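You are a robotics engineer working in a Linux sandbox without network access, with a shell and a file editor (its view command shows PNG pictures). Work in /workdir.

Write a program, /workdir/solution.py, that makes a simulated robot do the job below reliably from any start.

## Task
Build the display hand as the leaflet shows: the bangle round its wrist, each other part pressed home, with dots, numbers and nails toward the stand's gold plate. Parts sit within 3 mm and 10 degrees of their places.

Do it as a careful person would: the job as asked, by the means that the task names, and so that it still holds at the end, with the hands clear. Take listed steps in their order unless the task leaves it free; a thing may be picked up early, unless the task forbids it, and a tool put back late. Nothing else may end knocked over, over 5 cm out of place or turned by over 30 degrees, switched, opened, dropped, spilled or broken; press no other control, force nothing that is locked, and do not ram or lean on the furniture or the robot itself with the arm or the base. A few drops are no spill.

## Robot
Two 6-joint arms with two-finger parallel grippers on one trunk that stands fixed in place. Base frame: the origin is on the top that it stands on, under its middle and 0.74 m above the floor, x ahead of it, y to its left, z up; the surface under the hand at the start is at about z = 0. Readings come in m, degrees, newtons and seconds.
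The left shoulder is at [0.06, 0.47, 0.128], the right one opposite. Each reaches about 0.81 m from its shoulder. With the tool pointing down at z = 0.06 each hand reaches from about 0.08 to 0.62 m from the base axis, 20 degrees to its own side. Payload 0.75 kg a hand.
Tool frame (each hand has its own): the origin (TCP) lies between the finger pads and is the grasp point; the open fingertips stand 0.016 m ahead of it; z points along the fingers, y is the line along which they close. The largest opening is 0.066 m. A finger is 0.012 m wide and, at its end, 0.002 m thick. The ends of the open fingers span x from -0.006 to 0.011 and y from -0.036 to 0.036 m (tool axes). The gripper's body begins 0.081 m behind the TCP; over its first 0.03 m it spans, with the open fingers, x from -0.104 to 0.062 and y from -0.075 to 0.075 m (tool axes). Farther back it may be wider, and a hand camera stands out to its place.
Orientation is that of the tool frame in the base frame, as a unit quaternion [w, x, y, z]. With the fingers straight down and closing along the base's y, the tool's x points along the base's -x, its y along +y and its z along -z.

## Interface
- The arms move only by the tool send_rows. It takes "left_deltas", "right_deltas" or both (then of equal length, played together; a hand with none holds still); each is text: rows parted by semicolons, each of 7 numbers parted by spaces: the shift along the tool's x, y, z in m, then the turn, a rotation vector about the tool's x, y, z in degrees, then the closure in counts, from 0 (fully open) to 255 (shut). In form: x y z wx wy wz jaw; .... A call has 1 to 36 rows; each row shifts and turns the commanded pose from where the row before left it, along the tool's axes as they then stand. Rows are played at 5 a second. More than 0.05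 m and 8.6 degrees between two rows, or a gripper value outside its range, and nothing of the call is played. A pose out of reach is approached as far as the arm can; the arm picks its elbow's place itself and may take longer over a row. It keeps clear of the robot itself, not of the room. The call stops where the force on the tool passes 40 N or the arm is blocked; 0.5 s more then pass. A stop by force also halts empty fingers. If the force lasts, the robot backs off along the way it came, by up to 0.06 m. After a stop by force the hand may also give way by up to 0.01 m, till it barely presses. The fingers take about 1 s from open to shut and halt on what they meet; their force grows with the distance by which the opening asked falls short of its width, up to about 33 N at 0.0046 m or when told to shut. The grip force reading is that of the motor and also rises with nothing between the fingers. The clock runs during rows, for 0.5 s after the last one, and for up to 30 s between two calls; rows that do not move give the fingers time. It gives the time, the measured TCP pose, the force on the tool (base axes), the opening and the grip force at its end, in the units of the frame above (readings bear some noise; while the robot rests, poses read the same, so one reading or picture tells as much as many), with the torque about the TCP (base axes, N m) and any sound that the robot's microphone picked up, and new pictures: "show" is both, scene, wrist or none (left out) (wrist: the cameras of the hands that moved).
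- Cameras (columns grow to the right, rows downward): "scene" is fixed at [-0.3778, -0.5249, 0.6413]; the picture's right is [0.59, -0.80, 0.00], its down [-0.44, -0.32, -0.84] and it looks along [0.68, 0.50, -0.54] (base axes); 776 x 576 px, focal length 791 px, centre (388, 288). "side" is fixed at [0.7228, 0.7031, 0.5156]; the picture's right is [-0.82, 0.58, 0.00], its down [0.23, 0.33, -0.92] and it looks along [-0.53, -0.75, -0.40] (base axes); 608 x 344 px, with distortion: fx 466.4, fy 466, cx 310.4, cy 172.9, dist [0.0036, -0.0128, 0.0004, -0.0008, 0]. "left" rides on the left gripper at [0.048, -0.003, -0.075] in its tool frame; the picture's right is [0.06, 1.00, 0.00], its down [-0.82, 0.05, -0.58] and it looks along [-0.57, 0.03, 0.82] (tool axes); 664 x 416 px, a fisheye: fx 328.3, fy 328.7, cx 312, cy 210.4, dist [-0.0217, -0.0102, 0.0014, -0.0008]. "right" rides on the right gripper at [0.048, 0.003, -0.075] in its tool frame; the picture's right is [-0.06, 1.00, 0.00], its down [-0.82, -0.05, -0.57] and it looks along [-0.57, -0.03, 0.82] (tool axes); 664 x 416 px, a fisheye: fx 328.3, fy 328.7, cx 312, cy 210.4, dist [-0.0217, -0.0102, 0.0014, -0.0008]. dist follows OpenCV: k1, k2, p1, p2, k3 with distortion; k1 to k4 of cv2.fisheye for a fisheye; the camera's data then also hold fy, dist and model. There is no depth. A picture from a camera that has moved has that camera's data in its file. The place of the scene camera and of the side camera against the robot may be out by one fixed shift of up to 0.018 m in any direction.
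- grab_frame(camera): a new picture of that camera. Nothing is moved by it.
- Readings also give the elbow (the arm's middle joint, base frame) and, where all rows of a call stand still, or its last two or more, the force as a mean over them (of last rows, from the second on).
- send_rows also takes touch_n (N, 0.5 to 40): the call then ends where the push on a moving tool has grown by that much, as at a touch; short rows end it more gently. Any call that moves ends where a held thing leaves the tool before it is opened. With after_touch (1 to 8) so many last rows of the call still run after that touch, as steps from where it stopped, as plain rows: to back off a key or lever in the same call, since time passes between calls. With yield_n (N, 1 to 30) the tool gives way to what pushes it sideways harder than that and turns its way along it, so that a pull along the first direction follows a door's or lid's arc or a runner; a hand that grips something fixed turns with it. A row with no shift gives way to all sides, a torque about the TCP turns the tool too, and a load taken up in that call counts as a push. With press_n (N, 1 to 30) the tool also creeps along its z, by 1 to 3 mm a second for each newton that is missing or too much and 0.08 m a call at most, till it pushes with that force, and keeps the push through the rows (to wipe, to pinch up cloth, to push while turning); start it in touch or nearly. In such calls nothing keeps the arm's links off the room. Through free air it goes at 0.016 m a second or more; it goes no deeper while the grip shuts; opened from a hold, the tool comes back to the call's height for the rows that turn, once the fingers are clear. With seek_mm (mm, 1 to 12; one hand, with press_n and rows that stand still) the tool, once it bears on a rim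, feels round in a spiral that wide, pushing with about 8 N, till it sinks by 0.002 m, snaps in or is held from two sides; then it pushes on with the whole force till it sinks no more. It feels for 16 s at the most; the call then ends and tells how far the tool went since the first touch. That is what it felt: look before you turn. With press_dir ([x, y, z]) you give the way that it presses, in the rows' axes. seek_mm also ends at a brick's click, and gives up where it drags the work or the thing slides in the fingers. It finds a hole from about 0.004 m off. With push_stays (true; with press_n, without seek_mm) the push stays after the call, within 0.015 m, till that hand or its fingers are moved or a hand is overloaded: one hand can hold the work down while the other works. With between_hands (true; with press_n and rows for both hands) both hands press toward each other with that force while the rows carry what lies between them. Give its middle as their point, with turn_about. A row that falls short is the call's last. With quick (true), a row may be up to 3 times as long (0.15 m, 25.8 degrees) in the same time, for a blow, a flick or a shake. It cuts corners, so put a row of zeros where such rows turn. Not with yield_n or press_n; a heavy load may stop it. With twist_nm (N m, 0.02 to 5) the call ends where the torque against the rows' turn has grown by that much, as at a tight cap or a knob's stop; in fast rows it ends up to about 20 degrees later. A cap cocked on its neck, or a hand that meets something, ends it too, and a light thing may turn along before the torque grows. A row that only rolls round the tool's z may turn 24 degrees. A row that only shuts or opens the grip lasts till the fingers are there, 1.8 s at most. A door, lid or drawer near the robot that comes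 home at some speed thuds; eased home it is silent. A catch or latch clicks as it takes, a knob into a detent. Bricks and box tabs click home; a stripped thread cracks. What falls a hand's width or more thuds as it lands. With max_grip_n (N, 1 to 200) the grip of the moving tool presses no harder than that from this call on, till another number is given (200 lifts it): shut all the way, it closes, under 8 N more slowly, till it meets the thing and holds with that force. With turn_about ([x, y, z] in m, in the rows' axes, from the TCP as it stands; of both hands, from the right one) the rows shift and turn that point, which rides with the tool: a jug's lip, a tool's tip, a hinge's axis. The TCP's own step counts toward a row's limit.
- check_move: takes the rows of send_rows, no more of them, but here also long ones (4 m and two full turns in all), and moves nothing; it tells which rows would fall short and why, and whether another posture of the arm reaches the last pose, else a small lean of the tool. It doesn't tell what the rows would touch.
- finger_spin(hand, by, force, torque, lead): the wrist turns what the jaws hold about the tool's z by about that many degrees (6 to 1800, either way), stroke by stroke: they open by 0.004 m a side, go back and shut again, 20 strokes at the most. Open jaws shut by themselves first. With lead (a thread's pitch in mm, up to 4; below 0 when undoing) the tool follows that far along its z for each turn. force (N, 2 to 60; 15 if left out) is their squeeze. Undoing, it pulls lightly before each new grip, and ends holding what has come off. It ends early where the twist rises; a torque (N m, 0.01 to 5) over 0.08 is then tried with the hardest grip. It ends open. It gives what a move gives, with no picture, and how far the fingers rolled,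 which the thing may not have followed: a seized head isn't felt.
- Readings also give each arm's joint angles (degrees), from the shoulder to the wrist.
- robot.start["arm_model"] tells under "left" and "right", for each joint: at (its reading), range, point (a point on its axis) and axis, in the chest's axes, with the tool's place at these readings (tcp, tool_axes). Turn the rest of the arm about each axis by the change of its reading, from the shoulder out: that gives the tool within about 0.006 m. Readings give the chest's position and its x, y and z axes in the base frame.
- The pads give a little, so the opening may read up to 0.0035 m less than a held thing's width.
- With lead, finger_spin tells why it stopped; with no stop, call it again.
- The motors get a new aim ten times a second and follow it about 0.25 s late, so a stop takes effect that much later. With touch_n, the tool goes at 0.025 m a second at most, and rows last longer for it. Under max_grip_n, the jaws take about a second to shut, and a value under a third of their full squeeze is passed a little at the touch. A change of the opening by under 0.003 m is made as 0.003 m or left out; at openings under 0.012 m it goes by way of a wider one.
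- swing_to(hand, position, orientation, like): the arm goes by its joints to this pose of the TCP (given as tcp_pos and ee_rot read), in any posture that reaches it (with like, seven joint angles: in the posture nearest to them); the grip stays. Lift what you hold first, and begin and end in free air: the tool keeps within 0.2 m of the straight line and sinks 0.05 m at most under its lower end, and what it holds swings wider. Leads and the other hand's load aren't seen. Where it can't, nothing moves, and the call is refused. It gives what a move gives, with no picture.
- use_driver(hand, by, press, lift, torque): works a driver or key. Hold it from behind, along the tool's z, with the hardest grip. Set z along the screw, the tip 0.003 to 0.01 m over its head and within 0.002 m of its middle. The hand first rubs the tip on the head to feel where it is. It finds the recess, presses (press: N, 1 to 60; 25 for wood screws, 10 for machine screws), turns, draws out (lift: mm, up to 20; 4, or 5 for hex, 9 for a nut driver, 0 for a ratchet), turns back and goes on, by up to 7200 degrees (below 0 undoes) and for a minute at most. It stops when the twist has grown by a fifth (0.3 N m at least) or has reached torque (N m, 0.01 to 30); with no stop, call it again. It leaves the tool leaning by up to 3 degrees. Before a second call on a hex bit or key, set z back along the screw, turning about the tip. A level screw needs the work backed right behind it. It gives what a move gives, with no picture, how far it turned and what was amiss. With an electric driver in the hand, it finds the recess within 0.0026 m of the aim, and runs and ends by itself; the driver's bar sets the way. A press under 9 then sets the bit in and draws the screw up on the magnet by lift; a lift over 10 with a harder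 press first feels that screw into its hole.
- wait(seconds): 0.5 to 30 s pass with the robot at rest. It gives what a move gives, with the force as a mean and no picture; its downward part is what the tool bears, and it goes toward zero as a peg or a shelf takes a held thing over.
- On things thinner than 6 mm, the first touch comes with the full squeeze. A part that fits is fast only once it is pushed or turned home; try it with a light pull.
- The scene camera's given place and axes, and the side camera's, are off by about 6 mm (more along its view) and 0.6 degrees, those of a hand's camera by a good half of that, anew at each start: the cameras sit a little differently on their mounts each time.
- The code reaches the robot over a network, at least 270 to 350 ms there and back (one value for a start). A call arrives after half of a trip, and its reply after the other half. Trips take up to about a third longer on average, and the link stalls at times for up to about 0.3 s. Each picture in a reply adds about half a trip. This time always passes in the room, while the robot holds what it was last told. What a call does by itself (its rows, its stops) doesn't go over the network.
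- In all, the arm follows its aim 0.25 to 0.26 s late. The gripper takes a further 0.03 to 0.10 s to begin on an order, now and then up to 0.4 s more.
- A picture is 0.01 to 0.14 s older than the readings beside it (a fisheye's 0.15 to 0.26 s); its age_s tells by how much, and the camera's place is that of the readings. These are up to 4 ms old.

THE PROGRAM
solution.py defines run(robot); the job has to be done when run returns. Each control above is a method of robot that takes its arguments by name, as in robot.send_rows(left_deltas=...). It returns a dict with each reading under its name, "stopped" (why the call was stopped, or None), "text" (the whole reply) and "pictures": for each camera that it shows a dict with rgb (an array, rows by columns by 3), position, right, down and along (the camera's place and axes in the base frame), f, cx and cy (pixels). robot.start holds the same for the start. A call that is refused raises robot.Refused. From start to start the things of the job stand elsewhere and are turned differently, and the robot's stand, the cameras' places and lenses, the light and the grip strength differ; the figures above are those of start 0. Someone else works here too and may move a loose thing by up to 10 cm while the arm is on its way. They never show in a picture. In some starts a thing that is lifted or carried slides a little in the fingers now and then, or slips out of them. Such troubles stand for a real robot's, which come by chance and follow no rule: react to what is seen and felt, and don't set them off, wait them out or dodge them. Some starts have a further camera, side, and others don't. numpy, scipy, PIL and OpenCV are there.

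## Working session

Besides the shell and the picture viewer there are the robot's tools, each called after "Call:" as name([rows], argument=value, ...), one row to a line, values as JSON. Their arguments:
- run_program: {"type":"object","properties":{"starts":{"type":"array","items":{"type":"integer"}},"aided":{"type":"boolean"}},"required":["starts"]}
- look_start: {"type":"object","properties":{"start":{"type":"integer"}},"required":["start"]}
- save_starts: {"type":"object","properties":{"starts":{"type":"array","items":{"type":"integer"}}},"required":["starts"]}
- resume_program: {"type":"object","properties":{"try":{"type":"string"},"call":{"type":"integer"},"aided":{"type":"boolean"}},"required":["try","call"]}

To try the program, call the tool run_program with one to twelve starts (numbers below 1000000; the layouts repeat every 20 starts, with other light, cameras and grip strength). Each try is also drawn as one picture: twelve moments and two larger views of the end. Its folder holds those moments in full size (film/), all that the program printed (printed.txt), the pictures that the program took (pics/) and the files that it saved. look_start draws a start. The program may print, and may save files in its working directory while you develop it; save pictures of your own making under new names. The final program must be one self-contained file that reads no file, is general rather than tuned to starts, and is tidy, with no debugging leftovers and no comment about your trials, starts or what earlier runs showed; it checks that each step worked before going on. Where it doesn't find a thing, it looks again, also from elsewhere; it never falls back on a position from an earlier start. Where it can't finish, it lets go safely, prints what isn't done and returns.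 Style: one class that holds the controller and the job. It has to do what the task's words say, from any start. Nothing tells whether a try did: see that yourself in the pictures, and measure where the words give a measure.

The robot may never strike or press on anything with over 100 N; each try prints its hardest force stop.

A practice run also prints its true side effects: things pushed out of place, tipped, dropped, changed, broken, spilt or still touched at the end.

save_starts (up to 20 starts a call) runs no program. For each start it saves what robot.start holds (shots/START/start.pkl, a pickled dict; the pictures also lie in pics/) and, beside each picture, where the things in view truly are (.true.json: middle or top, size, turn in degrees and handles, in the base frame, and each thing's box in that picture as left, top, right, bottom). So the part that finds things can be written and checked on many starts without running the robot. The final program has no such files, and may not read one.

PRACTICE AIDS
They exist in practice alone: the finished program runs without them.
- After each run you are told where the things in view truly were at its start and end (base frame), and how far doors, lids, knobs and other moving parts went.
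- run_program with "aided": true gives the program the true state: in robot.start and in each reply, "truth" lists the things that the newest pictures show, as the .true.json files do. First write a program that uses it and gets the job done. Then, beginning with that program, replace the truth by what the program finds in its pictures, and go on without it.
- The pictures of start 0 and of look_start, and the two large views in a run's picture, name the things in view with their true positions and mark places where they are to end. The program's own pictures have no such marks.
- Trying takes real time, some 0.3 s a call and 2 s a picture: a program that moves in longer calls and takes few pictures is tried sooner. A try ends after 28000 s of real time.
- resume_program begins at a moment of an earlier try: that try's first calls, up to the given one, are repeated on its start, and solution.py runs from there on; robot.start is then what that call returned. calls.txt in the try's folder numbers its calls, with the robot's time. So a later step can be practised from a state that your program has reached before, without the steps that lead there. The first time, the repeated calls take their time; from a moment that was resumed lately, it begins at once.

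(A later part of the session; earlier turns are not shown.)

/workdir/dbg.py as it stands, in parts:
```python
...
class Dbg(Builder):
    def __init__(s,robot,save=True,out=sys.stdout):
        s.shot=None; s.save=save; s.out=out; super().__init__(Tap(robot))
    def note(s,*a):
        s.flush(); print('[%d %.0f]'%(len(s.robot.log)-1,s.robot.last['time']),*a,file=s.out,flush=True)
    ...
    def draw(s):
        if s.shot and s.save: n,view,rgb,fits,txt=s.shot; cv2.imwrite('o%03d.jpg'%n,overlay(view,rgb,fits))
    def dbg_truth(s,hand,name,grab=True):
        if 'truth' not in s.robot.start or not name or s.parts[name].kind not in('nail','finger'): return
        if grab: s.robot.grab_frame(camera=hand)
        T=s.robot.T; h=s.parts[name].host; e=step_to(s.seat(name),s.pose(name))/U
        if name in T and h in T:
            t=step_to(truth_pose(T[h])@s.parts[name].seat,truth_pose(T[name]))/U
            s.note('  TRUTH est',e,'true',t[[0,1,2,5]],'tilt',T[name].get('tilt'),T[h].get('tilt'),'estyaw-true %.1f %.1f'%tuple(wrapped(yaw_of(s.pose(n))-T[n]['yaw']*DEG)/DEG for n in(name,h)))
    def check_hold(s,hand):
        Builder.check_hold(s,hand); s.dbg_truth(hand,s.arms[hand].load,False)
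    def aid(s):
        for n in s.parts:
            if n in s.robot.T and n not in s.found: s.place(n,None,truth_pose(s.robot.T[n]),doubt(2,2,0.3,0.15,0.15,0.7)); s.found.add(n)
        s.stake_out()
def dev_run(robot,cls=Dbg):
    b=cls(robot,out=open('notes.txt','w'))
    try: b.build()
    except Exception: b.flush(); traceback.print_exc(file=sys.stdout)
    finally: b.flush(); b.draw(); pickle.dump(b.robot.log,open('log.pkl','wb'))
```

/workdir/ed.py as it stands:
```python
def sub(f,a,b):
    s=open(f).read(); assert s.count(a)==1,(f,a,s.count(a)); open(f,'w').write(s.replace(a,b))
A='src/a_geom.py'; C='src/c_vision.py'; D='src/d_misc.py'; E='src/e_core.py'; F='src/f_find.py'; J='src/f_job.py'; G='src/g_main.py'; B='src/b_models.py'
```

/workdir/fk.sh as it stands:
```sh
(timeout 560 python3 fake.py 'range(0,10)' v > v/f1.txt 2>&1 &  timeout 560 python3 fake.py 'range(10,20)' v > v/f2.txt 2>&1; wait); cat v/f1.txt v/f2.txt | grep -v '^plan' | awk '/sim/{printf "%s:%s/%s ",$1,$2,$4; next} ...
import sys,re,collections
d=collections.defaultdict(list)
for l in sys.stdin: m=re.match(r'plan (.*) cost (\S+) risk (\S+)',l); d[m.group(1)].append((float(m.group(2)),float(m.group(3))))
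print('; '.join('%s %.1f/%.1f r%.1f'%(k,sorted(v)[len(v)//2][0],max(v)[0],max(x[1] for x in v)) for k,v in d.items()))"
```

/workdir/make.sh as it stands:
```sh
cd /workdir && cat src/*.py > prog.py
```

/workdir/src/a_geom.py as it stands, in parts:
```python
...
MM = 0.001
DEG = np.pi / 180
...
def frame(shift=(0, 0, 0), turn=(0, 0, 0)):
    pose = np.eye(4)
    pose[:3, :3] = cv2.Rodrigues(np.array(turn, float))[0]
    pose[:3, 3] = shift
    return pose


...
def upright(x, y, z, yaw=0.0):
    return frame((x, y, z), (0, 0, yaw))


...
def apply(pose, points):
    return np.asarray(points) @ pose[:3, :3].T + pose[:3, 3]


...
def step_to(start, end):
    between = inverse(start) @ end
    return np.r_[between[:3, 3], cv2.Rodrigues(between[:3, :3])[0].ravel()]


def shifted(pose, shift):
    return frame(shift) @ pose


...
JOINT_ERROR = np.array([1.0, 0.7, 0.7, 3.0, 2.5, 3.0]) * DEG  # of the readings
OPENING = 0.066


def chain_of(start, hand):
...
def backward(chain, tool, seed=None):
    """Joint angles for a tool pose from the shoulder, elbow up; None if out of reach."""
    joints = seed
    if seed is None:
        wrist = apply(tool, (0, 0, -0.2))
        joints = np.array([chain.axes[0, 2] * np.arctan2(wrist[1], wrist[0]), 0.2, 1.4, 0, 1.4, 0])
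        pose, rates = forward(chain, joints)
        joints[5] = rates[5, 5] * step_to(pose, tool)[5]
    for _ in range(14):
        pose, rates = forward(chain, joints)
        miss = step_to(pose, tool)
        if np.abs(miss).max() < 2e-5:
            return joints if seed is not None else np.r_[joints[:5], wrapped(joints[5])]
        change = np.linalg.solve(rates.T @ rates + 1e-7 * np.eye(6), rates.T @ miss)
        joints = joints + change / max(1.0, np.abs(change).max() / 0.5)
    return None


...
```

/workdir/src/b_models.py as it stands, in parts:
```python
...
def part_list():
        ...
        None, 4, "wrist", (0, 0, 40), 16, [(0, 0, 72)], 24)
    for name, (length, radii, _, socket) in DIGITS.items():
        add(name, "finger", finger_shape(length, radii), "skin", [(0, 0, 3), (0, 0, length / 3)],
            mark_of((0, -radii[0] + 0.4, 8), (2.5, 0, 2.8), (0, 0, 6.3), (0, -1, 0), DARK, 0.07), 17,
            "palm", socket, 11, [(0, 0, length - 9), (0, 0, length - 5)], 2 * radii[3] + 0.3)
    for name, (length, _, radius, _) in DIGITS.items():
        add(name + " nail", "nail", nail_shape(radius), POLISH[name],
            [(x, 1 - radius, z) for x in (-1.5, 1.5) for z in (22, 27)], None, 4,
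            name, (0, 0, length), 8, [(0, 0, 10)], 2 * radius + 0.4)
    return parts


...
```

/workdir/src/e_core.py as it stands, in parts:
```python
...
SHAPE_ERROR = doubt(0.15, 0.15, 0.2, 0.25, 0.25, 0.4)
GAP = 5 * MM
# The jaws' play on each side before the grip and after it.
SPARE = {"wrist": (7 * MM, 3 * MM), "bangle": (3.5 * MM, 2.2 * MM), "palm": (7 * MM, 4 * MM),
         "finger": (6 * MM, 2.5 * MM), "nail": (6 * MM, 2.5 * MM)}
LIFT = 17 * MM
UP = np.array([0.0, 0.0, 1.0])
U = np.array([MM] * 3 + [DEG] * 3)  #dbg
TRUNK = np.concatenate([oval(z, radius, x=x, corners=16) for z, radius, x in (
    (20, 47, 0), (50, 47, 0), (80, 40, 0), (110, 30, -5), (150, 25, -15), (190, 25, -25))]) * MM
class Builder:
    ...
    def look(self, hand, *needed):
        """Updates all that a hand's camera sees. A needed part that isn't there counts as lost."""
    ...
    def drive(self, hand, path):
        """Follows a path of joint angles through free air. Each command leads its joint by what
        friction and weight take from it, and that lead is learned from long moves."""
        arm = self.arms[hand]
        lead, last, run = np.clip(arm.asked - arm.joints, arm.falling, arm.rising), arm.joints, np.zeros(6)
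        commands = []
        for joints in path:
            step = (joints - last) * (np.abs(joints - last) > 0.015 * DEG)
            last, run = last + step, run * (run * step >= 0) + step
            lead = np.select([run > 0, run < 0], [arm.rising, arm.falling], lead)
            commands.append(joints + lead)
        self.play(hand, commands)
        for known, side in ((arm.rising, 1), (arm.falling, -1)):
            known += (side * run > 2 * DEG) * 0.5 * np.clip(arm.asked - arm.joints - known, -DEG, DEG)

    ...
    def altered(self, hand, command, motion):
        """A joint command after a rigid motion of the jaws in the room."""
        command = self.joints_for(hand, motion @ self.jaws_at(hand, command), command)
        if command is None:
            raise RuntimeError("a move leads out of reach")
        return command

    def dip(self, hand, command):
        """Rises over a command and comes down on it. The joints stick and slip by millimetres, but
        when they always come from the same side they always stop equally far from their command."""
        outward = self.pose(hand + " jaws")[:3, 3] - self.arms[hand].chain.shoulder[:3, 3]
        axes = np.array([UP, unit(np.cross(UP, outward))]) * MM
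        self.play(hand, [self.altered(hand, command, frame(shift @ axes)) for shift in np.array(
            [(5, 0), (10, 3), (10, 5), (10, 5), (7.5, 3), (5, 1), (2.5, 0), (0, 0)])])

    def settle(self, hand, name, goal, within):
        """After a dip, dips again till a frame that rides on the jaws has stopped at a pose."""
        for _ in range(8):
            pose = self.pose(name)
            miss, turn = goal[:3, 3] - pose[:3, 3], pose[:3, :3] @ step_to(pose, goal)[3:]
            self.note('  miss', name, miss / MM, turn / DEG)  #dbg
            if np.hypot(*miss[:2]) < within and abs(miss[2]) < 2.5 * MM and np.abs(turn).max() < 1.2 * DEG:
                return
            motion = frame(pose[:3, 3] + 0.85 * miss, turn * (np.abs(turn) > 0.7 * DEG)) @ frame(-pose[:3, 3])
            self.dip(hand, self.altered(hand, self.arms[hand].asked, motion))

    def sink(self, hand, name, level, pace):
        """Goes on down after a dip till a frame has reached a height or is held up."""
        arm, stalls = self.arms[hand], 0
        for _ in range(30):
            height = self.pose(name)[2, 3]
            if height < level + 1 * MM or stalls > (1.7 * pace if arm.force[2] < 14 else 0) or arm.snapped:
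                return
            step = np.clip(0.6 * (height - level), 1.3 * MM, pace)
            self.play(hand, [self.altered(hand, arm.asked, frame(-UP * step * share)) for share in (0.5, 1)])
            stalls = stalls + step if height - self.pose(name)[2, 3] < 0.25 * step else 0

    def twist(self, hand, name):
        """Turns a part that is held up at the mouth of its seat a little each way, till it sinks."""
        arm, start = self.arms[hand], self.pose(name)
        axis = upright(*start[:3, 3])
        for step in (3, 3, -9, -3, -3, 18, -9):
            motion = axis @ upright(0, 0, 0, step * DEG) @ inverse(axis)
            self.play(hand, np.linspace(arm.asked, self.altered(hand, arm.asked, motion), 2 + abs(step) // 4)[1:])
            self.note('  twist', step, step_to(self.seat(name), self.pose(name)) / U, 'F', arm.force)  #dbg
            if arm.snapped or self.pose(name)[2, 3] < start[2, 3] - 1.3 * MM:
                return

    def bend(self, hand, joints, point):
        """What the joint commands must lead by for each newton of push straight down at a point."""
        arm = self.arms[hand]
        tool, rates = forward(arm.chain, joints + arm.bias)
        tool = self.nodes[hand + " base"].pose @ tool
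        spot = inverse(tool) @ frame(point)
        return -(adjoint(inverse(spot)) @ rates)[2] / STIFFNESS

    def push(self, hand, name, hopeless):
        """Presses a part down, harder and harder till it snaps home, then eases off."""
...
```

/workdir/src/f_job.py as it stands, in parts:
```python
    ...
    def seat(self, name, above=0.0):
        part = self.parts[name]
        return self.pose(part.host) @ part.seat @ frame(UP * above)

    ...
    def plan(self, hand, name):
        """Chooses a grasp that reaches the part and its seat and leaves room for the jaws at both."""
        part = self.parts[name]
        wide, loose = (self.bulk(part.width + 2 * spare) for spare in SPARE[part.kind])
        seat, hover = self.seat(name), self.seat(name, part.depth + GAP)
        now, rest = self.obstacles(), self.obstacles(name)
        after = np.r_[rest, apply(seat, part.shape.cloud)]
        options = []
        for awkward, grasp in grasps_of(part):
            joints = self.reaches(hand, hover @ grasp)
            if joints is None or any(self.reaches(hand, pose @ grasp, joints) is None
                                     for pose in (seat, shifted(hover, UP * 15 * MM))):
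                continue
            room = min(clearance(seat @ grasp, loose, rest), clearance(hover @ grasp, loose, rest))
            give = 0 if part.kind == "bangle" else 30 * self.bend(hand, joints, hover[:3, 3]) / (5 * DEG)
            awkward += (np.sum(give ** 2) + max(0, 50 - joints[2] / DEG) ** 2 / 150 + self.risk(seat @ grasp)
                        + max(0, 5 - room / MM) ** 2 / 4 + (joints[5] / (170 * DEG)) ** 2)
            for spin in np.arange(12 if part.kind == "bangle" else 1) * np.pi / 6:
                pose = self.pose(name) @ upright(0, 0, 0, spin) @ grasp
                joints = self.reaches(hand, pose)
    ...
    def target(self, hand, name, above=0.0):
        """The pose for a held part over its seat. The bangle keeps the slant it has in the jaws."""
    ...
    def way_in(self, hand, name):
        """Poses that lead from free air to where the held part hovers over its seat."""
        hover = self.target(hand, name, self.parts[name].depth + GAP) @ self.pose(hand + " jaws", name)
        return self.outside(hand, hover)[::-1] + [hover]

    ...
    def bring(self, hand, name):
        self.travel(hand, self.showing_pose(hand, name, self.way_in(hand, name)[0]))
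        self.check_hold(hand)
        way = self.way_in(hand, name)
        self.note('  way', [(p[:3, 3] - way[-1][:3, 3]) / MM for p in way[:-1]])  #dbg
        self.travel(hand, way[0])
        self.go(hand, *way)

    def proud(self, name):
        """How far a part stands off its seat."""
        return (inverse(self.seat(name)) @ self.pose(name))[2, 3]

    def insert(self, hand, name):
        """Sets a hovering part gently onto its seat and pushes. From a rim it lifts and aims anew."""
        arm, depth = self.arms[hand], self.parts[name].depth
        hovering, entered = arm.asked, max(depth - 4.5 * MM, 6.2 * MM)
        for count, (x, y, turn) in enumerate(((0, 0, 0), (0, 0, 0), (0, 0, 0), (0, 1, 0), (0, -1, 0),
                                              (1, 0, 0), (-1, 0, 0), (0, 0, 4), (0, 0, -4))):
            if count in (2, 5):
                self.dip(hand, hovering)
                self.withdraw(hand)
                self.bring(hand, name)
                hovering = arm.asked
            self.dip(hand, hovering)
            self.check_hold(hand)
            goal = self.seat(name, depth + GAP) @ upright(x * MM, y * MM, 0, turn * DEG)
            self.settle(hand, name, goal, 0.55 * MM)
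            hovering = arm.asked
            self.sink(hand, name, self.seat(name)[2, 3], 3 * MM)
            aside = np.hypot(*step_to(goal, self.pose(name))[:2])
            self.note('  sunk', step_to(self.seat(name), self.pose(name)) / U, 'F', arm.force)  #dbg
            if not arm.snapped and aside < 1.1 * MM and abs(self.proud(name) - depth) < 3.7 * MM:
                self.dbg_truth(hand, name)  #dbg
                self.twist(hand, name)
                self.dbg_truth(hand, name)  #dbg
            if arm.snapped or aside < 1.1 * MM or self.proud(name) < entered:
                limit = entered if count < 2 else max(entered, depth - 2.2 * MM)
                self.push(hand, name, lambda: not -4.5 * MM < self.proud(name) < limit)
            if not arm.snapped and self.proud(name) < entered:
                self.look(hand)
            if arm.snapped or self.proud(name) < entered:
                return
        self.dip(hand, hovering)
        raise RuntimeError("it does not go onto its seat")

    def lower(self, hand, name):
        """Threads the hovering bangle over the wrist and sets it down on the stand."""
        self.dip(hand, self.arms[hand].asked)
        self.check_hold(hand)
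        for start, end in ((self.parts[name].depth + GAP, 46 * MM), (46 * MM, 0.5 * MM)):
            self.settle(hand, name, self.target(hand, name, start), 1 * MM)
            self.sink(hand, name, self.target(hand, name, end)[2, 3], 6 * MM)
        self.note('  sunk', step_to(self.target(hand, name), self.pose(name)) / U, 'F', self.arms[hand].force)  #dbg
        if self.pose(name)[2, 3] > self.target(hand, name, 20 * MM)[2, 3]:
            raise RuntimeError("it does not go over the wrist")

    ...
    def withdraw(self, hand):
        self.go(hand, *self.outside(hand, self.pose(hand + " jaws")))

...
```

```bash
cd /workdir && cat > e3.py <<'E'
from ed import *
def cut(f,a,b,new):
    s=open(f).read(); i=s.index(a); j=s.index(b,i); open(f,'w').write(s[:i]+new+s[j:])
cut(E,'    def twist(','    def bend(','')
cut(E,'    def settle(','    def sink(','''    def settle(self, hand, name, goal, within):
        """After a dip, dips again till a frame that rides on the jaws has stopped at a pose. The
        shoulder sticks most, so the last millimetres are made up by leaning the wrist a little."""
        for _ in range(8):
            pose = self.pose(name)
            miss, turn = goal[:3, 3] - pose[:3, 3], pose[:3, :3] @ step_to(pose, goal)[3:]
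            self.note('  miss', name, miss / MM, turn / DEG)  #dbg
            level = abs(miss[2]) < 2.5 * MM
            if np.hypot(*miss[:2]) < within and level and np.abs(turn).max() < 1.3 * DEG:
                return
            shift = miss * (0.85, 0.85, 0 if level else 0.7)
            lever = pose[:3, 3] - apply(self.pose(hand + " jaws"), WRIST)
            lean = np.cross(lever, shift * (1, 1, 0)) / (lever @ lever)
            motion = frame(pose[:3, 3] + shift, lean if np.abs(turn - lean).max() < DEG else turn)
            self.dip(hand, self.altered(hand, self.arms[hand].asked, motion @ frame(-pose[:3, 3])))

''')
sub(A,'OPENING = 0.066\n','OPENING = 0.066\nWRIST = np.array([0.0, 0.0, -0.2])  # where its axes meet, in the tool frame\n')
sub(A,'apply(tool, (0, 0, -0.2))','apply(tool, WRIST)')
sub(E,'GAP = 5 * MM\n','GAP = 6 * MM  # over a seat\'s mouth, where a part is lined up; it arrives twice as high\n')
sub(B,'[(0, 0, 10)], 2 * radius + 0.4)','[(0, 0, 5), (0, 0, 6.5)], 2 * radius + 0.2)')
sub(E,'''        for known, side in ((arm.rising, 1)''','''        self.dbg_lag(hand, run)  #dbg
        for known, side in ((arm.rising, 1)''')
sub(J,'seat, hover = self.seat(name), self.seat(name, part.depth + GAP)','seat, hover = self.seat(name), self.seat(name, part.depth + 2 * GAP)')
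sub(J,'shifted(hover, UP * 15 * MM)','shifted(hover, UP * 12 * MM)')
sub(J,'self.target(hand, name, self.parts[name].depth + GAP) @ self.pose(hand + " jaws", name)','self.target(hand, name, self.parts[name].depth + 2 * GAP) @ self.pose(hand + " jaws", name)')
cut(J,'    def insert(','    def lower(','''    def insert(self, hand, name):
        """Sets a hovering part gently onto its seat and pushes. From a rim it lifts and aims anew."""
        arm, part = self.arms[hand], self.parts[name]
        hovering, entered = arm.asked, max(part.depth - 4.5 * MM, 6.6 * MM)
        spacing = np.array([2.2, 1.5] if name == "palm" else [1.2, 1.2]) * MM
        for count, (x, y, turn) in enumerate(AIMS):
            if count:
                self.dip(hand, hovering)
            if count in (1, 4, 7):
                self.withdraw(hand)
                self.bring(hand, name)
                hovering = arm.asked
            self.dip(hand, hovering)
            self.check_hold(hand)
            goal = self.seat(name, part.depth + GAP) @ upright(*spacing * (x, y), 0, turn * DEG)
            self.settle(hand, name, goal, 0.55 * MM)
            self.dbg_truth(hand, name)  #dbg
            hovering = arm.asked
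            self.sink(hand, name, self.seat(name)[2, 3], 3 * MM)
            aside = np.hypot(*step_to(goal, self.pose(name))[:2])
            self.note('  sunk', step_to(self.seat(name), self.pose(name)) / U, 'F', arm.force)  #dbg
            if not arm.snapped: self.dbg_truth(hand, name)  #dbg
            if arm.snapped or aside < 1.1 * MM or self.proud(name) < entered:
                limit = entered if count < 2 else max(entered, part.depth - 2.2 * MM)
                self.push(hand, name, lambda: not -2.5 * MM < self.proud(name) < limit
                          or part.kind == "nail" and np.hypot(*step_to(goal, self.pose(name))[:2]) > 3 * MM)
            if not arm.snapped and self.proud(name) < entered:
                self.look(hand)
                self.dbg_truth(hand, name, False)  #dbg
            if arm.snapped or self.proud(name) < entered and part.kind != "nail":
                return
        self.dip(hand, hovering)
        raise RuntimeError("it does not go onto its seat")

''')
sub(E,'LIFT = 17 * MM\n','''LIFT = 17 * MM
# Where a part is aimed, try after try: steps along its x and y, and a turn in degrees.
AIMS = ((0, 0, 0), (0, 0, 0), (-1, 0, 0), (1, 0, 0), (0, 0, 0), (0, 1, 0), (0, -1, 0), (0, 0, 6), (0, 0, -6))
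''')
sub('dbg.py','    def aid(s):','''    def dbg_lag(s,hand,run):
        a=s.arms[hand]; s.lags.append((hand,a.joints/DEG,run/DEG,(a.asked-a.joints)/DEG,a.rising/DEG,a.falling/DEG,a.load))
    def take(s,hand,name,grasp):
        Builder.take(s,hand,name,grasp); s.held0=s.nodes[name].pose.copy()
    def aid(s):''')
sub('dbg.py','s.shot=None; s.save','s.lags=[]; s.shot=None; s.save')
sub('dbg.py',"Builder.check_hold(s,hand); ","Builder.check_hold(s,hand); s.note('  held',step_to(s.held0,s.nodes[s.arms[hand].load].pose)/U); ")
sub('dbg.py',"or s.parts[name].kind not in('nail','finger')","or name=='bangle'")
sub('dbg.py',"b.draw(); pickle.dump(b.robot.log","b.draw(); pickle.dump(b.lags,open('lags.pkl','wb')); pickle.dump(b.robot.log")
open('ed.py','a').write('''def cut(f,a,b,new):
    s=open(f).read(); i=s.index(a); j=s.index(b,i); open(f,'w').write(s[:i]+new+s[j:])
''')
E
python3 e3.py && sh make.sh && sh fk.sh | uniq
```

```text
Traceback (most recent call last):
  File "/workdir/fake.py", line 46, in <module>
b.build();:print(n,len(b.built),'sim/s'%rb.t,rb.calls,'calls     ~~~~~~~^^
  File "/workdir/prog.py", line 1618, in build
    done = all(self.fit(hand, name) for name in names)
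  File "/workdir/prog.py", line 1618, in <genexpr>
    done = all(self.fit(hand, name) for name in names)
               ~~~~~~~~^^^^^^^^^^^^
  File "/workdir/fake.py", line 32, in fit
    def fit(s,hand,name): s.now=name; return Builder.fit(s,hand,name)
                                             ~~~~~~~~~~~^^^^^^^^^^^^^
  File "/workdir/prog.py", line 1592, in fit
    (self.lower if name == "bangle" else self.insert)(hand, name)
    ~~~~~~~~~~~~~~~~~~~~~~~~~~~~~~~~~~~~~~~~~~~~~~~~~^^^^^^^^^^^^
  File "/workdir/prog.py", line 1478, in insert
    self.dbg_truth(hand, name)  #dbg
    ~~~~~~~~~~~~~~^^^^^^^^^^^^
  File "/workdir/dbg.py", line 51, in dbg_truth
    if grab: s.robot.grab_frame(camera=hand)
             ~~~~~~~~~~~~~~~~~~^^^^^^^^^^^^^
  File "/workdir/dbg.py", line 28, in f
    try: r=getattr(s.robot,k)(**a)
           ~~~~~~~^^^^^^^^^^^
AttributeError: 'Fake' object has no attribute 'grab_frame'
Traceback (most recent call last):
  File "/workdir/fake.py", line 46, in <module>
b.build();:print(n,len(b.built),'sim/s'%rb.t,rb.calls,'calls     ~~~~~~~^^
  File "/workdir/prog.py", line 1618, in build
    done = all(self.fit(hand, name) for name in names)
  File "/workdir/prog.py", line 1618, in <genexpr>
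    done = all(self.fit(hand, name) for name in names)
               ~~~~~~~~^^^^^^^^^^^^
  File "/workdir/fake.py", line 32, in fit
    def fit(s,hand,name): s.now=name; return Builder.fit(s,hand,name)
                                             ~~~~~~~~~~~^^^^^^^^^^^^^
  File "/workdir/prog.py", line 1592, in fit
    (self.lower if name == "bangle" else self.insert)(hand, name)
    ~~~~~~~~~~~~~~~~~~~~~~~~~~~~~~~~~~~~~~~~~~~~~~~~~^^^^^^^^^^^^
  File "/workdir/prog.py", line 1478, in insert
    self.dbg_truth(hand, name)  #dbg
    ~~~~~~~~~~~~~~^^^^^^^^^^^^
  File "/workdir/dbg.py", line 51, in dbg_truth
    if grab: s.robot.grab_frame(camera=hand)
             ~~~~~~~~~~~~~~~~~~^^^^^^^^^^^^^
  File "/workdir/dbg.py", line 28, in f
    try: r=getattr(s.robot,k)(**a)
           ~~~~~~~^^^^^^^^^^^
AttributeError: 'Fake' object has no attribute 'grab_frame'

wrist 1.0/1.0 r0.0
```

```bash
cd /workdir && ls && wc -l src/*.py && cat make.sh && cat fk.sh && cat fake.py
```

```text
__pycache__
ba.py
ba1.py
ba2.py
cm.py
collect.py
crop.py
dbg.py
dev.py
e1.py
e2.py
e3.py
ed.py
exp1.py
fake.py
fk.sh
fk2.py
ins.py
jaw.py
jl.py
kin.py
lk.py
make.sh
mdl0.py
mdl1.py
mont.py
notes.py
nt.sh
om.py
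p008.pkl
pics
pk.py
prog.py
prog007.py
prog014.py
prog015.py
prog016.py
rect.py
replay.py
rp.py
runs
shots
solution.py
src
src_old
start0
t1.py
t10.py
t11.py
t12.py
t13.py
t14.py
t15.py
t16.py
t17.py
t18.py
t19.py
t2.py
t20.py
t21.py
t22.py
t23.py
t24.py
t25.py
t26.py
t27.py
t28.py
t29.py
t3.py
t30.py
t31.py
t32.py
t33.py
t4.py
t5.py
t6.py
t7.py
t8.py
t9.py
tl.py
unwrap.py
v
vis.py
  156 src/a_geom.py
  229 src/b_models.py
  247 src/c_vision.py
   24 src/d_misc.py
  529 src/e_core.py
  138 src/f_find.py
  243 src/f_job.py
   60 src/g_main.py
 1626 total
cd /workdir && cat src/*.py > prog.py
(timeout 560 python3 fake.py 'range(0,10)' v > v/f1.txt 2>&1 &  timeout 560 python3 fake.py 'range(10,20)' v > v/f2.txt 2>&1; wait); cat v/f1.txt v/f2.txt | grep -v '^plan' | awk '/sim/{printf "%s:%s/%s ",$1,$2,$4; next} {print}' | cut -c1-400; echo; grep -h '^plan ' v/f1.txt v/f2.txt | python3 -c "
import sys,re,collections
d=collections.defaultdict(list)
for l in sys.stdin: m=re.match(r'plan (.*) cost (\S+) risk (\S+)',l); d[m.group(1)].append((float(m.group(2)),float(m.group(3))))
print('; '.join('%s %.1f/%.1f r%.1f'%(k,sorted(v)[len(v)//2][0],max(v)[0],max(x[1] for x in v)) for k,v in d.items()))"
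# kinematic stand-in for the robot: checks planning and rows without the simulator
import sys,pickle,json,glob,time
from dbg import *
class Fake:
    class Refused(Exception): pass
    def __init__(s,n):
        s.start=pickle.load(open(f'/workdir/shots/{n}/start.pkl','rb')); s.t=0; s.ch={h:chain_of(s.start,h) for h in('left','right')}
        s.q={h:s.ch[h].rest.copy() for h in s.ch}; s.qc={h:s.q[h].copy() for h in s.ch}; s.w={h:0.066 for h in s.ch}; s.calls=0
        T={}
        for f in glob.glob(f'/workdir/shots/{n}/pics/*.true.json'):
            for t in json.load(open(f))['things']: T[t['name']]=t
        s.start['truth']=list(T.values())
    def reply(s):
        r=dict(time=s.t,stopped=None,text=''); s.calls+=1
        for h in s.ch:
            T=s.ch[h].shoulder@forward(s.ch[h],s.q[h])[0]
            r.update({h+'_tcp_pos':T[:3,3].round(4),h+'_ee_rot':np.roll(Rotation.from_matrix(T[:3,:3]).as_quat(),1).round(3),h+'_joint angles':np.insert(s.q[h]/DEG,2,0).round(1),h+'_width':s.w[h],h+'_wrist_force':[0,0,0]})
        return r
    def follow(s,h): s.q[h]=np.clip(s.q[h],s.qc[h]-LAG_RISING*1.1,s.qc[h]-LAG_FALLING*1.1)
    def swing_to(s,hand,position,orientation,like):
        s.qc[hand]=np.array(like)[JOINTS]*DEG; s.follow(hand); s.t+=1.5; return s.reply()
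    def send_rows(s,**k):
        for h in s.ch:
            for row in k.get(h+'_deltas','').split(';') if h+'_deltas' in k else []:
                v=np.array(row.split(),float); assert np.linalg.norm(v[:3])<=0.05 and np.linalg.norm(v[3:6])<=8.6
                s.qc[h]=backward(s.ch[h],moved(forward(s.ch[h],s.qc[h])[0],v[:6]*[1,1,1,DEG,DEG,DEG]),s.qc[h]); s.follow(h); s.t+=0.2
                s.w[h]=max(0.066*(1-v[6]/255),s.b.parts[s.b.now].width if v[6]==255 else 0)
        s.t+=0.9; return s.reply()
class Blind(Dbg):
    def look(s,hand,*needed):
        v=s.arms[hand].view=view_of(s.robot.start['pictures'][hand]); return v
    def fit(s,hand,name): s.now=name; return Builder.fit(s,hand,name)
    def push(s,hand,name,hopeless): s.arms[hand].snapped=s.now!='index' or not s.arms[hand].load
    def centre(s,hand,name):
        s.nodes[name].pose=shifted(s.nodes[name].pose,(0,0.004,0)); Builder.centre(s,hand,name)
    def note(s,*a):
        if a[0]=='plan' and len(sys.argv)>2: print(*a)
        if a[0]=='  way' and len(sys.argv)>2: print('plan_way',s.now,*[v.round().astype(int).tolist() for v in a[1]])
        if len(sys.argv)>3: print(*a)
        if a[0]=='TROUBLE': print(*a,traceback.extract_tb(a[2].__traceback__)[-2].name)
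prog.print=lambda *a:None
if __name__=='__main__':
  for n in eval(sys.argv[1]):
    rb=Fake(n); b=rb.b=Blind(rb); b.aid(); t=time.time()
    if len(b.known())<14: print(n,'missing',set(b.parts)-set(b.known())); continue
    b.build(); print(n,len(b.built),'sim %.0f s'%rb.t,rb.calls,'calls cpu %.0f'%(time.time()-t),flush=True)
```

```bash
cd /workdir && cat src/a_geom.py src/b_models.py
```

```text
"""Builds the display hand: wrist, bangle and palm with the left arm, fingers and nails with the right.

The outlines of the parts and of the jaws are matched in the hand cameras' pictures. One Kalman
filter holds where every part is and how each arm's readings differ from where it truly stands.
"""
from itertools import combinations, product, takewhile
from types import SimpleNamespace as Record

import cv2
import numpy as np
from scipy.ndimage import gaussian_filter1d, uniform_filter1d
from scipy.optimize import linear_sum_assignment
from scipy.spatial import ConvexHull
from scipy.spatial.transform import Rotation

MM = 0.001
DEG = np.pi / 180


# ---------------------------------------------------------------- rigid motions

def frame(shift=(0, 0, 0), turn=(0, 0, 0)):
    pose = np.eye(4)
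    pose[:3, :3] = cv2.Rodrigues(np.array(turn, float))[0]
    pose[:3, 3] = shift
    return pose


def from_axes(axes, position):
    return frame(position, Rotation.from_matrix(np.array(axes).T).as_rotvec())


def upright(x, y, z, yaw=0.0):
    return frame((x, y, z), (0, 0, yaw))


def pointing(azimuth, tilt=0.0, roll=0.0):
    """A tool that points down, its camera looking toward the azimuth, its tip swung ahead by tilt."""
    return (frame(turn=(0, 0, azimuth)) @ frame(turn=(roll, 0, 0))
            @ frame(turn=(0, np.pi - tilt, 0)))


def inverse(pose):
    back = np.eye(4)
    back[:3, :3] = pose[:3, :3].T
    back[:3, 3] = -pose[:3, :3].T @ pose[:3, 3]
    return back


def apply(pose, points):
    return np.asarray(points) @ pose[:3, :3].T + pose[:3, 3]


def moved(pose, step):
    """The pose after a shift and a turn along its own axes."""
    return pose @ frame(step[:3], step[3:])


def step_to(start, end):
    between = inverse(start) @ end
    return np.r_[between[:3, 3], cv2.Rodrigues(between[:3, :3])[0].ravel()]


def shifted(pose, shift):
    return frame(shift) @ pose


def adjoint(pose):
    turn, (x, y, z) = pose[:3, :3], pose[:3, 3]
    result = np.zeros((6, 6))
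    result[:3, :3] = result[3:, 3:] = turn
    result[:3, 3:] = np.array([[0, -z, y], [z, 0, -x], [-y, x, 0]]) @ turn
    return result


def yaw_of(pose):
    return np.arctan2(pose[1, 0], pose[0, 0])


def wrapped(angle, period=2 * np.pi):
    return (angle + period / 2) % period - period / 2


def unit(vectors):
    return vectors / np.maximum(np.linalg.norm(vectors, axis=-1, keepdims=True), 1e-12)


def doubt(*sigmas):
    """A pose's covariance from three deviations in mm and three in degrees."""
    return np.diag(np.square(np.array(sigmas) * ([MM] * 3 + [DEG] * 3)))


# ---------------------------------------------------------------- the arms

JOINTS = [0, 1, 3, 4, 5, 6]
STIFFNESS = np.array([43.0, 265.0, 227.0, 10.0, 37.0, 10.0])  # N m per radian
LAG_RISING = np.array([0.17, -0.2, 0.1, 0.27, 0.1, 0.3]) * DEG  # command less reading
LAG_FALLING = np.array([-0.17, -1.35, -0.95, -0.27, -0.3, -0.3]) * DEG
JOINT_ERROR = np.array([1.0, 0.7, 0.7, 3.0, 2.5, 3.0]) * DEG  # of the readings
OPENING = 0.066
WRIST = np.array([0.0, 0.0, -0.2])  # where its axes meet, in the tool frame


def chain_of(start, hand):
    """The arm's joint axes and its tool, seen from its shoulder."""
    model = start["arm_model"][hand]
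    chest = from_axes(start["chest axes"], start["chest position"])
    points = apply(chest, np.array(model["point"])[JOINTS])
    shoulder = frame(points[1])
    return Record(
        shoulder=shoulder, points=points - points[1],
        axes=unit(np.array(model["axis"])[JOINTS] @ chest[:3, :3].T),
        rest=np.array(model["at"])[JOINTS] * DEG, limits=np.array(model["range"])[JOINTS] * DEG,
        tool=inverse(shoulder) @ chest @ from_axes(model["tool_axes"], model["tcp"]))


def forward(chain, joints):
    """The tool's pose from the shoulder, and its steps along its own axes for each joint."""
    link = np.eye(4)
    points, axes = [], []
    for point, axis, angle in zip(chain.points, chain.axes, joints - chain.rest):
        points.append(apply(link, point))
        axes.append(link[:3, :3] @ axis)
        hinge = frame(turn=axis * angle)
        hinge[:3, 3] = point - hinge[:3, :3] @ point
        link = link @ hinge
    tool = link @ chain.tool
    rates = np.cross(axes, tool[:3, 3] - np.array(points))
    return tool, np.r_[(rates @ tool[:3, :3]).T, (np.array(axes) @ tool[:3, :3]).T]


def backward(chain, tool, seed=None):
    """Joint angles for a tool pose from the shoulder, elbow up; None if out of reach."""
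    joints = seed
    if seed is None:
        wrist = apply(tool, WRIST)
        joints = np.array([chain.axes[0, 2] * np.arctan2(wrist[1], wrist[0]), 0.2, 1.4, 0, 1.4, 0])
        pose, rates = forward(chain, joints)
        joints[5] = rates[5, 5] * step_to(pose, tool)[5]
    for _ in range(14):
        pose, rates = forward(chain, joints)
        miss = step_to(pose, tool)
        if np.abs(miss).max() < 2e-5:
            return joints if seed is not None else np.r_[joints[:5], wrapped(joints[5])]
        change = np.linalg.solve(rates.T @ rates + 1e-7 * np.eye(6), rates.T @ miss)
        joints = joints + change / max(1.0, np.abs(change).max() / 0.5)
    return None


def allowed(chain, joints):
    """Away from the joints' stops, from a straight or folded elbow and from a straight wrist."""
    return (joints is not None and 24 * DEG < joints[2] < 150 * DEG and joints[4] > 15 * DEG
            and np.all(joints > chain.limits[:, 0] + 5 * DEG)
            and np.all(joints < chain.limits[:, 1] - 5 * DEG))


# ---------------------------------------------------------------- shapes, in mm
# Every part has its origin on its seat, z up, its front toward -y and the thumb's side toward -x.

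# How an edge shows, going outward: the weight of any change, then of more light, warmth and red.
CUES = np.array([[1, 0, 0, 0], [0, 1, 0, 0], [0, -1, 0, 0], [0, 0, 1, 0], [0, 0, -1, 0],
                 [0, 0, 0.7, 0.7], [0.5, 0, -0.5, -0.5]])
ANY, DARK, BRIGHT, PALE, WARM, GREEN, SKIN = range(7)
UNSEEN = -1

# A finger's length, its radii from foot to top, its nail tip's radius and its socket on the palm.
DIGITS = {
    "thumb": (30, (9.34, 8.91, 9.18, 8.47), 8.3, (-56, 0, 46)),
    "little": (34, (7.03, 6.74, 6.92, 6.41), 6.33, (31.5, 0, 84)),
    "index": (44, (7.95, 7.64, 7.96, 7.37), 7.22, (-31.5, 0, 84)),
    "ring": (50, (7.78, 7.42, 7.68, 7.06), 6.96, (10.5, 0, 84)),
    "middle": (57, (8.29, 7.96, 8.17, 7.56), 7.35, (-10.5, 0, 84)),
}
# Colours as warmth and redness, and the colour of each finger's nail on the leaflet.
TINTS = {"black": (0.03, 0.01), "skin": (0.33, 0.05), "jade": (-0.17, -0.55), "red": (0.9, 0.85),
         "pink": (0.25, 0.58), "gold": (0.68, -0.32), "purple": (-0.15, 0.9), "teal": (-0.48, -0.52)}
POLISH = {"thumb": "red", "index": "pink", "middle": "gold", "ring": "purple", "little": "teal"}


def oval(z, a, b=None, power=2.0, x=0.0, y=0.0, corners=32):
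    angle = np.arange(corners) * 2 * np.pi / corners
    circle = np.c_[np.cos(angle), np.sin(angle)]
    flat = np.sign(circle) * np.abs(circle) ** (2 / power) * (a, b or a) + (x, y)
    return np.c_[flat, np.full(corners, z)]


def oblong(z, a, b=None, x=0.0, y=0.0):
    flat = np.array([[1, 1], [-1, 1], [-1, -1], [1, -1]]) * (a, b or a) + (x, y)
    return np.c_[flat, np.full(4, z)]


def hull_of(points, skin=False):
    planes = ConvexHull(points, qhull_options="QJ").equations
    middle = (points.min(0) + points.max(0)) / 2
    return Record(planes=planes[np.unique(planes.round(3), axis=0, return_index=True)[1]],
                  corners=points, middle=middle, skin=skin,
                  radius=np.linalg.norm(points - middle, axis=1).max())


def loft(rings, cue, top=UNSEEN, foot=None, closed=False):
    """The mesh edges of a body skinned over a stack of rings; cue tells how its outline shows."""
    rings = np.array(rings, float) * MM
    size = rings.shape[1]
    ahead = np.roll(rings, -1, 1)
    faces = unit(np.cross(ahead[1:] - rings[:-1], rings[1:] - ahead[:-1]))
    lid = np.tile([0.0, 0.0, 1.0], (1, size, 1))
    bands = np.r_[faces[-1:], faces, faces[:1]] if closed else np.r_[-lid, faces, lid]
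    start, end, one, other = (np.concatenate(pair).reshape(-1, 3) for pair in (
        (rings, rings[:-1]), (ahead, rings[1:]), (bands[:-1], np.roll(faces, 1, 1)),
        (bands[1:], faces)))
    outline, crease = np.full(len(start), cue), np.full(len(start), UNSEEN)
    outline[:size] = cue if foot is None else foot
    crease[(len(rings) - 1) * size:len(rings) * size] = top
    blocks = [rings[:, np.arange(k, k + 5) % size] for k in range(0, size, 4)] if closed else [rings]
    return Record(start=start, end=end, one=one, other=other, out=one + other, outline=outline,
                  crease=crease, hulls=[hull_of(block.reshape(-1, 3), cue == SKIN) for block in blocks])


def lines(start, end, out, facing, cue):
    """Edges drawn on a face, seen from the side that it is facing."""
    count = len(start)
    facing = np.tile(np.array(facing, float), (count, 1))
    return Record(start=np.array(start) * MM, end=np.array(end) * MM, one=facing, other=facing,
                  out=np.array(out, float), outline=np.full(count, UNSEEN),
                  crease=np.full(count, cue), hulls=[])


def patch(ring, cue):
    ahead = np.roll(ring, -1, 0)
    return lines(ring, ahead, np.cross(ahead - ring, (0, 0, 1)), (0, 0, 1), cue)


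def big_peg(z):
    peg = loft([oblong(z, 10.16, 6.15), oblong(z + 14.3, 10.16, 6.15), oblong(z + 16, 8.9, 5.1)],
               BRIGHT, foot=UNSEEN)
    peg.outline[12:16] = UNSEEN
    return peg


def shape_of(*pieces):
    shape = Record(**{key: np.concatenate([getattr(piece, key) for piece in pieces]) for key in
                      ("start", "end", "one", "other", "out", "outline", "crease")})
    shape.piece = np.concatenate([np.full(len(p.start), i) for i, p in enumerate(pieces)])
    shape.hulls = [(i, hull) for i, piece in enumerate(pieces) for hull in piece.hulls]
    points = np.concatenate([shape.start + share * (shape.end - shape.start)
                             for share in (0, 0.25, 0.5, 0.75)])
    shape.cloud = points[np.unique((points / (3 * MM)).round(), axis=0, return_index=True)[1]]
    return shape


def stand_shape():
    body = [oval(z, 78.4 - inset, 56 - inset, 2.95, corners=64)
            for z, inset in ((0, 0.8), (15.4, 0), (17, 1.5), (18, 4))]
    return shape_of(loft(body, DARK), big_peg(18), patch(oblong(18.15, 22.5, 5.6, y=-46.8), WARM))


def wrist_shape():
    body = [oval(z, a, b, 2.25, corners=40)
            for z, a, b in ((0, 27.8, 20.95), (20, 25.95, 19.2), (40, 26.2, 19.1))]
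    return shape_of(loft(body, SKIN, top=BRIGHT), big_peg(40))


def bangle_shape():
    rings = [oval(6 + 6.1 * np.sin(a), 33.85 + 4.37 * np.cos(a) - 2.49 * np.sin(a) ** 2, corners=40)
             for a in np.linspace(-np.pi, np.pi, 13)]
    return shape_of(loft(rings, GREEN, closed=True))


def palm_shape():
    body = [oval(z, a, b, power, corners=40) for z, a, b, power in (
        (0, 25.7, 19, 2.33), (10, 29.4, 18.8, 2.33), (22, 34.8, 17.7, 2.57), (36, 38.7, 16, 2.81),
        (50, 41.1, 14.35, 2.81), (66, 42, 12.5, 3.8), (84, 42, 10.2, 4.74))]
    ball = [oval(z, a, b, x=x) for z, a, b, x in (
        (12, 14.2, 14.2, -27.1), (20, 16.5, 15, -35), (28, 17, 14, -43.2), (37, 13.9, 11.9, -52.1),
        (46, 10.3, 10.3, -56))]
    sockets = [patch(oblong(z - 0.4, 3.95, 3.15, x=x), DARK) for *_, (x, _, z) in DIGITS.values()]
    return shape_of(loft(body, SKIN, top=ANY), loft(ball, SKIN, top=ANY), *sockets)


def finger_shape(length, radii):
    body = [oval(length * k / 3, radius) for k, radius in enumerate(radii)]
    upper = [oblong(length + z, 3.2 - inset, 2.35 - inset) for z, inset in ((0, 0), (6.1, 0), (7.6, 0.85))]
    lower = [oblong(-10.7, 3.6, 2.8), oblong(0, 3.7, 2.9)]
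    return shape_of(loft(body, SKIN, top=ANY), loft(upper, PALE, foot=UNSEEN), loft(lower, UNSEEN))


def nail_shape(radius):
    body = [oval(0, radius - 0.1)] + [oval(12.3 + 10.5 * np.sin(a), radius * np.cos(a))
                                      for a in np.linspace(0, 1.5, 7)]
    plate = [oval(z, radius * wide, 2.05 * thick, y=1.5 - radius, corners=16) for z, wide, thick in
             zip(np.linspace(8.4, 34, 5), (0.41, 0.79, 0.74, 0.58, 0.05), (0.6, 1, 1, 0.8, 0.2))]
    return shape_of(loft(body, SKIN), loft(plate, ANY))


# The gripper in its tool frame. A jaw's sections: z, then x from and to, y from and to past the opening.
JAW = ((15.9, -2.8, 6.9, 0, 1.8), (-10, -12.3, 12.1, 2.6, 13.3), (-40, -23.3, 20, 5.7, 27),
       (-81, -30, 30, 5.7, 35))
PINCH = np.array([2.0, 0.0, 13.0]) * MM
TIPS = np.array([2.0, 0.0, 15.9]) * MM
EXTREMES = np.array([(0, 0, 16), (0, 75, -81), (0, -75, -81), (-104, 0, -95), (70, 0, -70)]) * MM


def jaw_edges(width):
    """Tip, inner and outer edge of both jaws, as the hand's camera sees them."""
    half = width / MM / 2
    start = np.array([[5, half, 15.9], [-3.4, half + 0.2, 14.2], [11.3, half + 11.5, -6.1]])
    end = np.array([[-0.8, half, 15.9], [-21.2, half + 5.1, -34.4], [7.2, half + 2.4, 14.6]])
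    out = np.array([[0, -1, 0], [0, -1, 0], [1, 1, 1]])
    return shape_of(*(lines(start * flip, end * flip, out * flip, (0, 0, 0), DARK)
                      for flip in ((1, 1, 1), (1, -1, 1))))


def jaw_shadow(width, side):
    """A jaw's outline with a rim round it, for leaving it out of the picture."""
    corners = np.array([[-30, 6.6, -62], [-3.2, -0.6, 16.5], [7.6, -0.6, 16.5], [7.6, 2.2, 16.5],
                        [12.8, 14, -9.5], [14, 24, -23], [20, 90, -52], [-10, 90, -90]])
    return (corners + (0, width / MM / 2, 0)) * (1, side, 1) * MM


def gripper_hulls(width):
    half = width / MM / 2
    jaw = np.array([(x, half + y, z) for z, *span in JAW for x in span[:2] for y in span[2:]])
    boxes = [np.array(list(product(*span)), float) for span in (
        ((-104, 62), (-75, 75), (-170, -81)), ((30, 70), (-25, 25), (-90, -62)))]
    return [hull_of(points * MM) for points in (jaw, jaw * (1, -1, 1), *boxes)]


def mark_of(centre, size, beside, facing, cue, strength):
    """A mark that tells a part's front: points on it and on either side of it."""
    points = np.array(list(product(*[np.linspace(-1, 1, 5)] * 3))) * size + centre
    return Record(points=np.array([points, points + beside, points - beside]) * MM,
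                  facing=np.array(facing), cue=cue, strength=strength)


def part_list():
    """For each part: its looks, what it goes on and where, how deep, and where it is pinched."""
    parts = {}

    def add(name, kind, shape, tint, spots, mark, floor, host=None, seat=(0, 0, 0), depth=0,
            pinches=(), width=0):
        parts[name] = Record(
            kind=kind, shape=shape, tint=np.array(TINTS[tint]), spots=np.array(spots) * MM, mark=mark,
            floor=floor * MM, host=host, seat=frame(np.array(seat) * MM), depth=depth * MM,
            pinches=np.array(pinches) * MM, width=width * MM)

    add("stand", "stand", stand_shape(), "black", oval(18, 62, 32, corners=8),
        mark_of((0, -46.8, 18), (7, 3, 0), (33, 0, 0), (0, 0, 1), WARM, 0.13), 0)
    add("wrist", "wrist", wrist_shape(), "skin", oval(30, 19, 12, corners=6),
        mark_of((0, -19.6, 28), (2, 0, 2), (9, 0, 0), (0, -1, 0), WARM, 0.13), 4,
        "stand", (0, 0, 18), 16, [(0, 0, 45.5)], 12.3)
    add("bangle", "bangle", bangle_shape(), "jade", oval(6, 33.85, corners=8), None, 4,
        "stand", (0, 0, 18), 56, [(0, 33.85, 7.8), (0, -33.85, 7.8)], 8.7)
    add("palm", "palm", palm_shape(), "skin", [(0, 0, 20), (-25, 0, 60), (25, 0, 60), (-48, 0, 33)],
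        None, 4, "wrist", (0, 0, 40), 16, [(0, 0, 72)], 24)
    for name, (length, radii, _, socket) in DIGITS.items():
        add(name, "finger", finger_shape(length, radii), "skin", [(0, 0, 3), (0, 0, length / 3)],
            mark_of((0, -radii[0] + 0.4, 8), (2.5, 0, 2.8), (0, 0, 6.3), (0, -1, 0), DARK, 0.07), 17,
            "palm", socket, 11, [(0, 0, length - 9), (0, 0, length - 5)], 2 * radii[3] + 0.3)
    for name, (length, _, radius, _) in DIGITS.items():
        add(name + " nail", "nail", nail_shape(radius), POLISH[name],
            [(x, 1 - radius, z) for x in (-1.5, 1.5) for z in (22, 27)], None, 4,
            name, (0, 0, length), 8, [(0, 0, 5), (0, 0, 6.5)], 2 * radius + 0.2)
    return parts


def rests_of(part):
    """The poses in which a part may stand, seen from the table beneath it."""
    turns = {"stand": range(0, 360, 15), "wrist": range(0, 180, 20), "palm": range(0, 360, 15),
             "nail": range(0, 360, 45)}.get(part.kind, [90])
    return [upright(0, 0, part.floor, turn * DEG) for turn in turns]


def grasps_of(part):
    """The poses that the jaws may take on a part, each with how awkward it is."""
    tilts, rolls = (0, 6, 12, 19, 26, 34), (0,)
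    azimuths = range(0, 360, 15) if part.kind in ("finger", "nail") else (0, 180)
    if part.kind == "palm":
        rolls = (0, -7, 7)
    for pinch, azimuth, tilt, roll in product(part.pinches, azimuths, tilts, rolls):
        awkward = ((tilt - 5) / 20) ** 2 + abs(roll) / 3 + (pinch[2] - part.pinches[0, 2]) / (5 * MM)
        if part.kind == "bangle":
            roll = -20 * np.sign(pinch[1]) * np.cos(azimuth * DEG)
        yield awkward, frame(pinch) @ pointing(azimuth * DEG, tilt * DEG, roll * DEG) @ frame(-PINCH)
```

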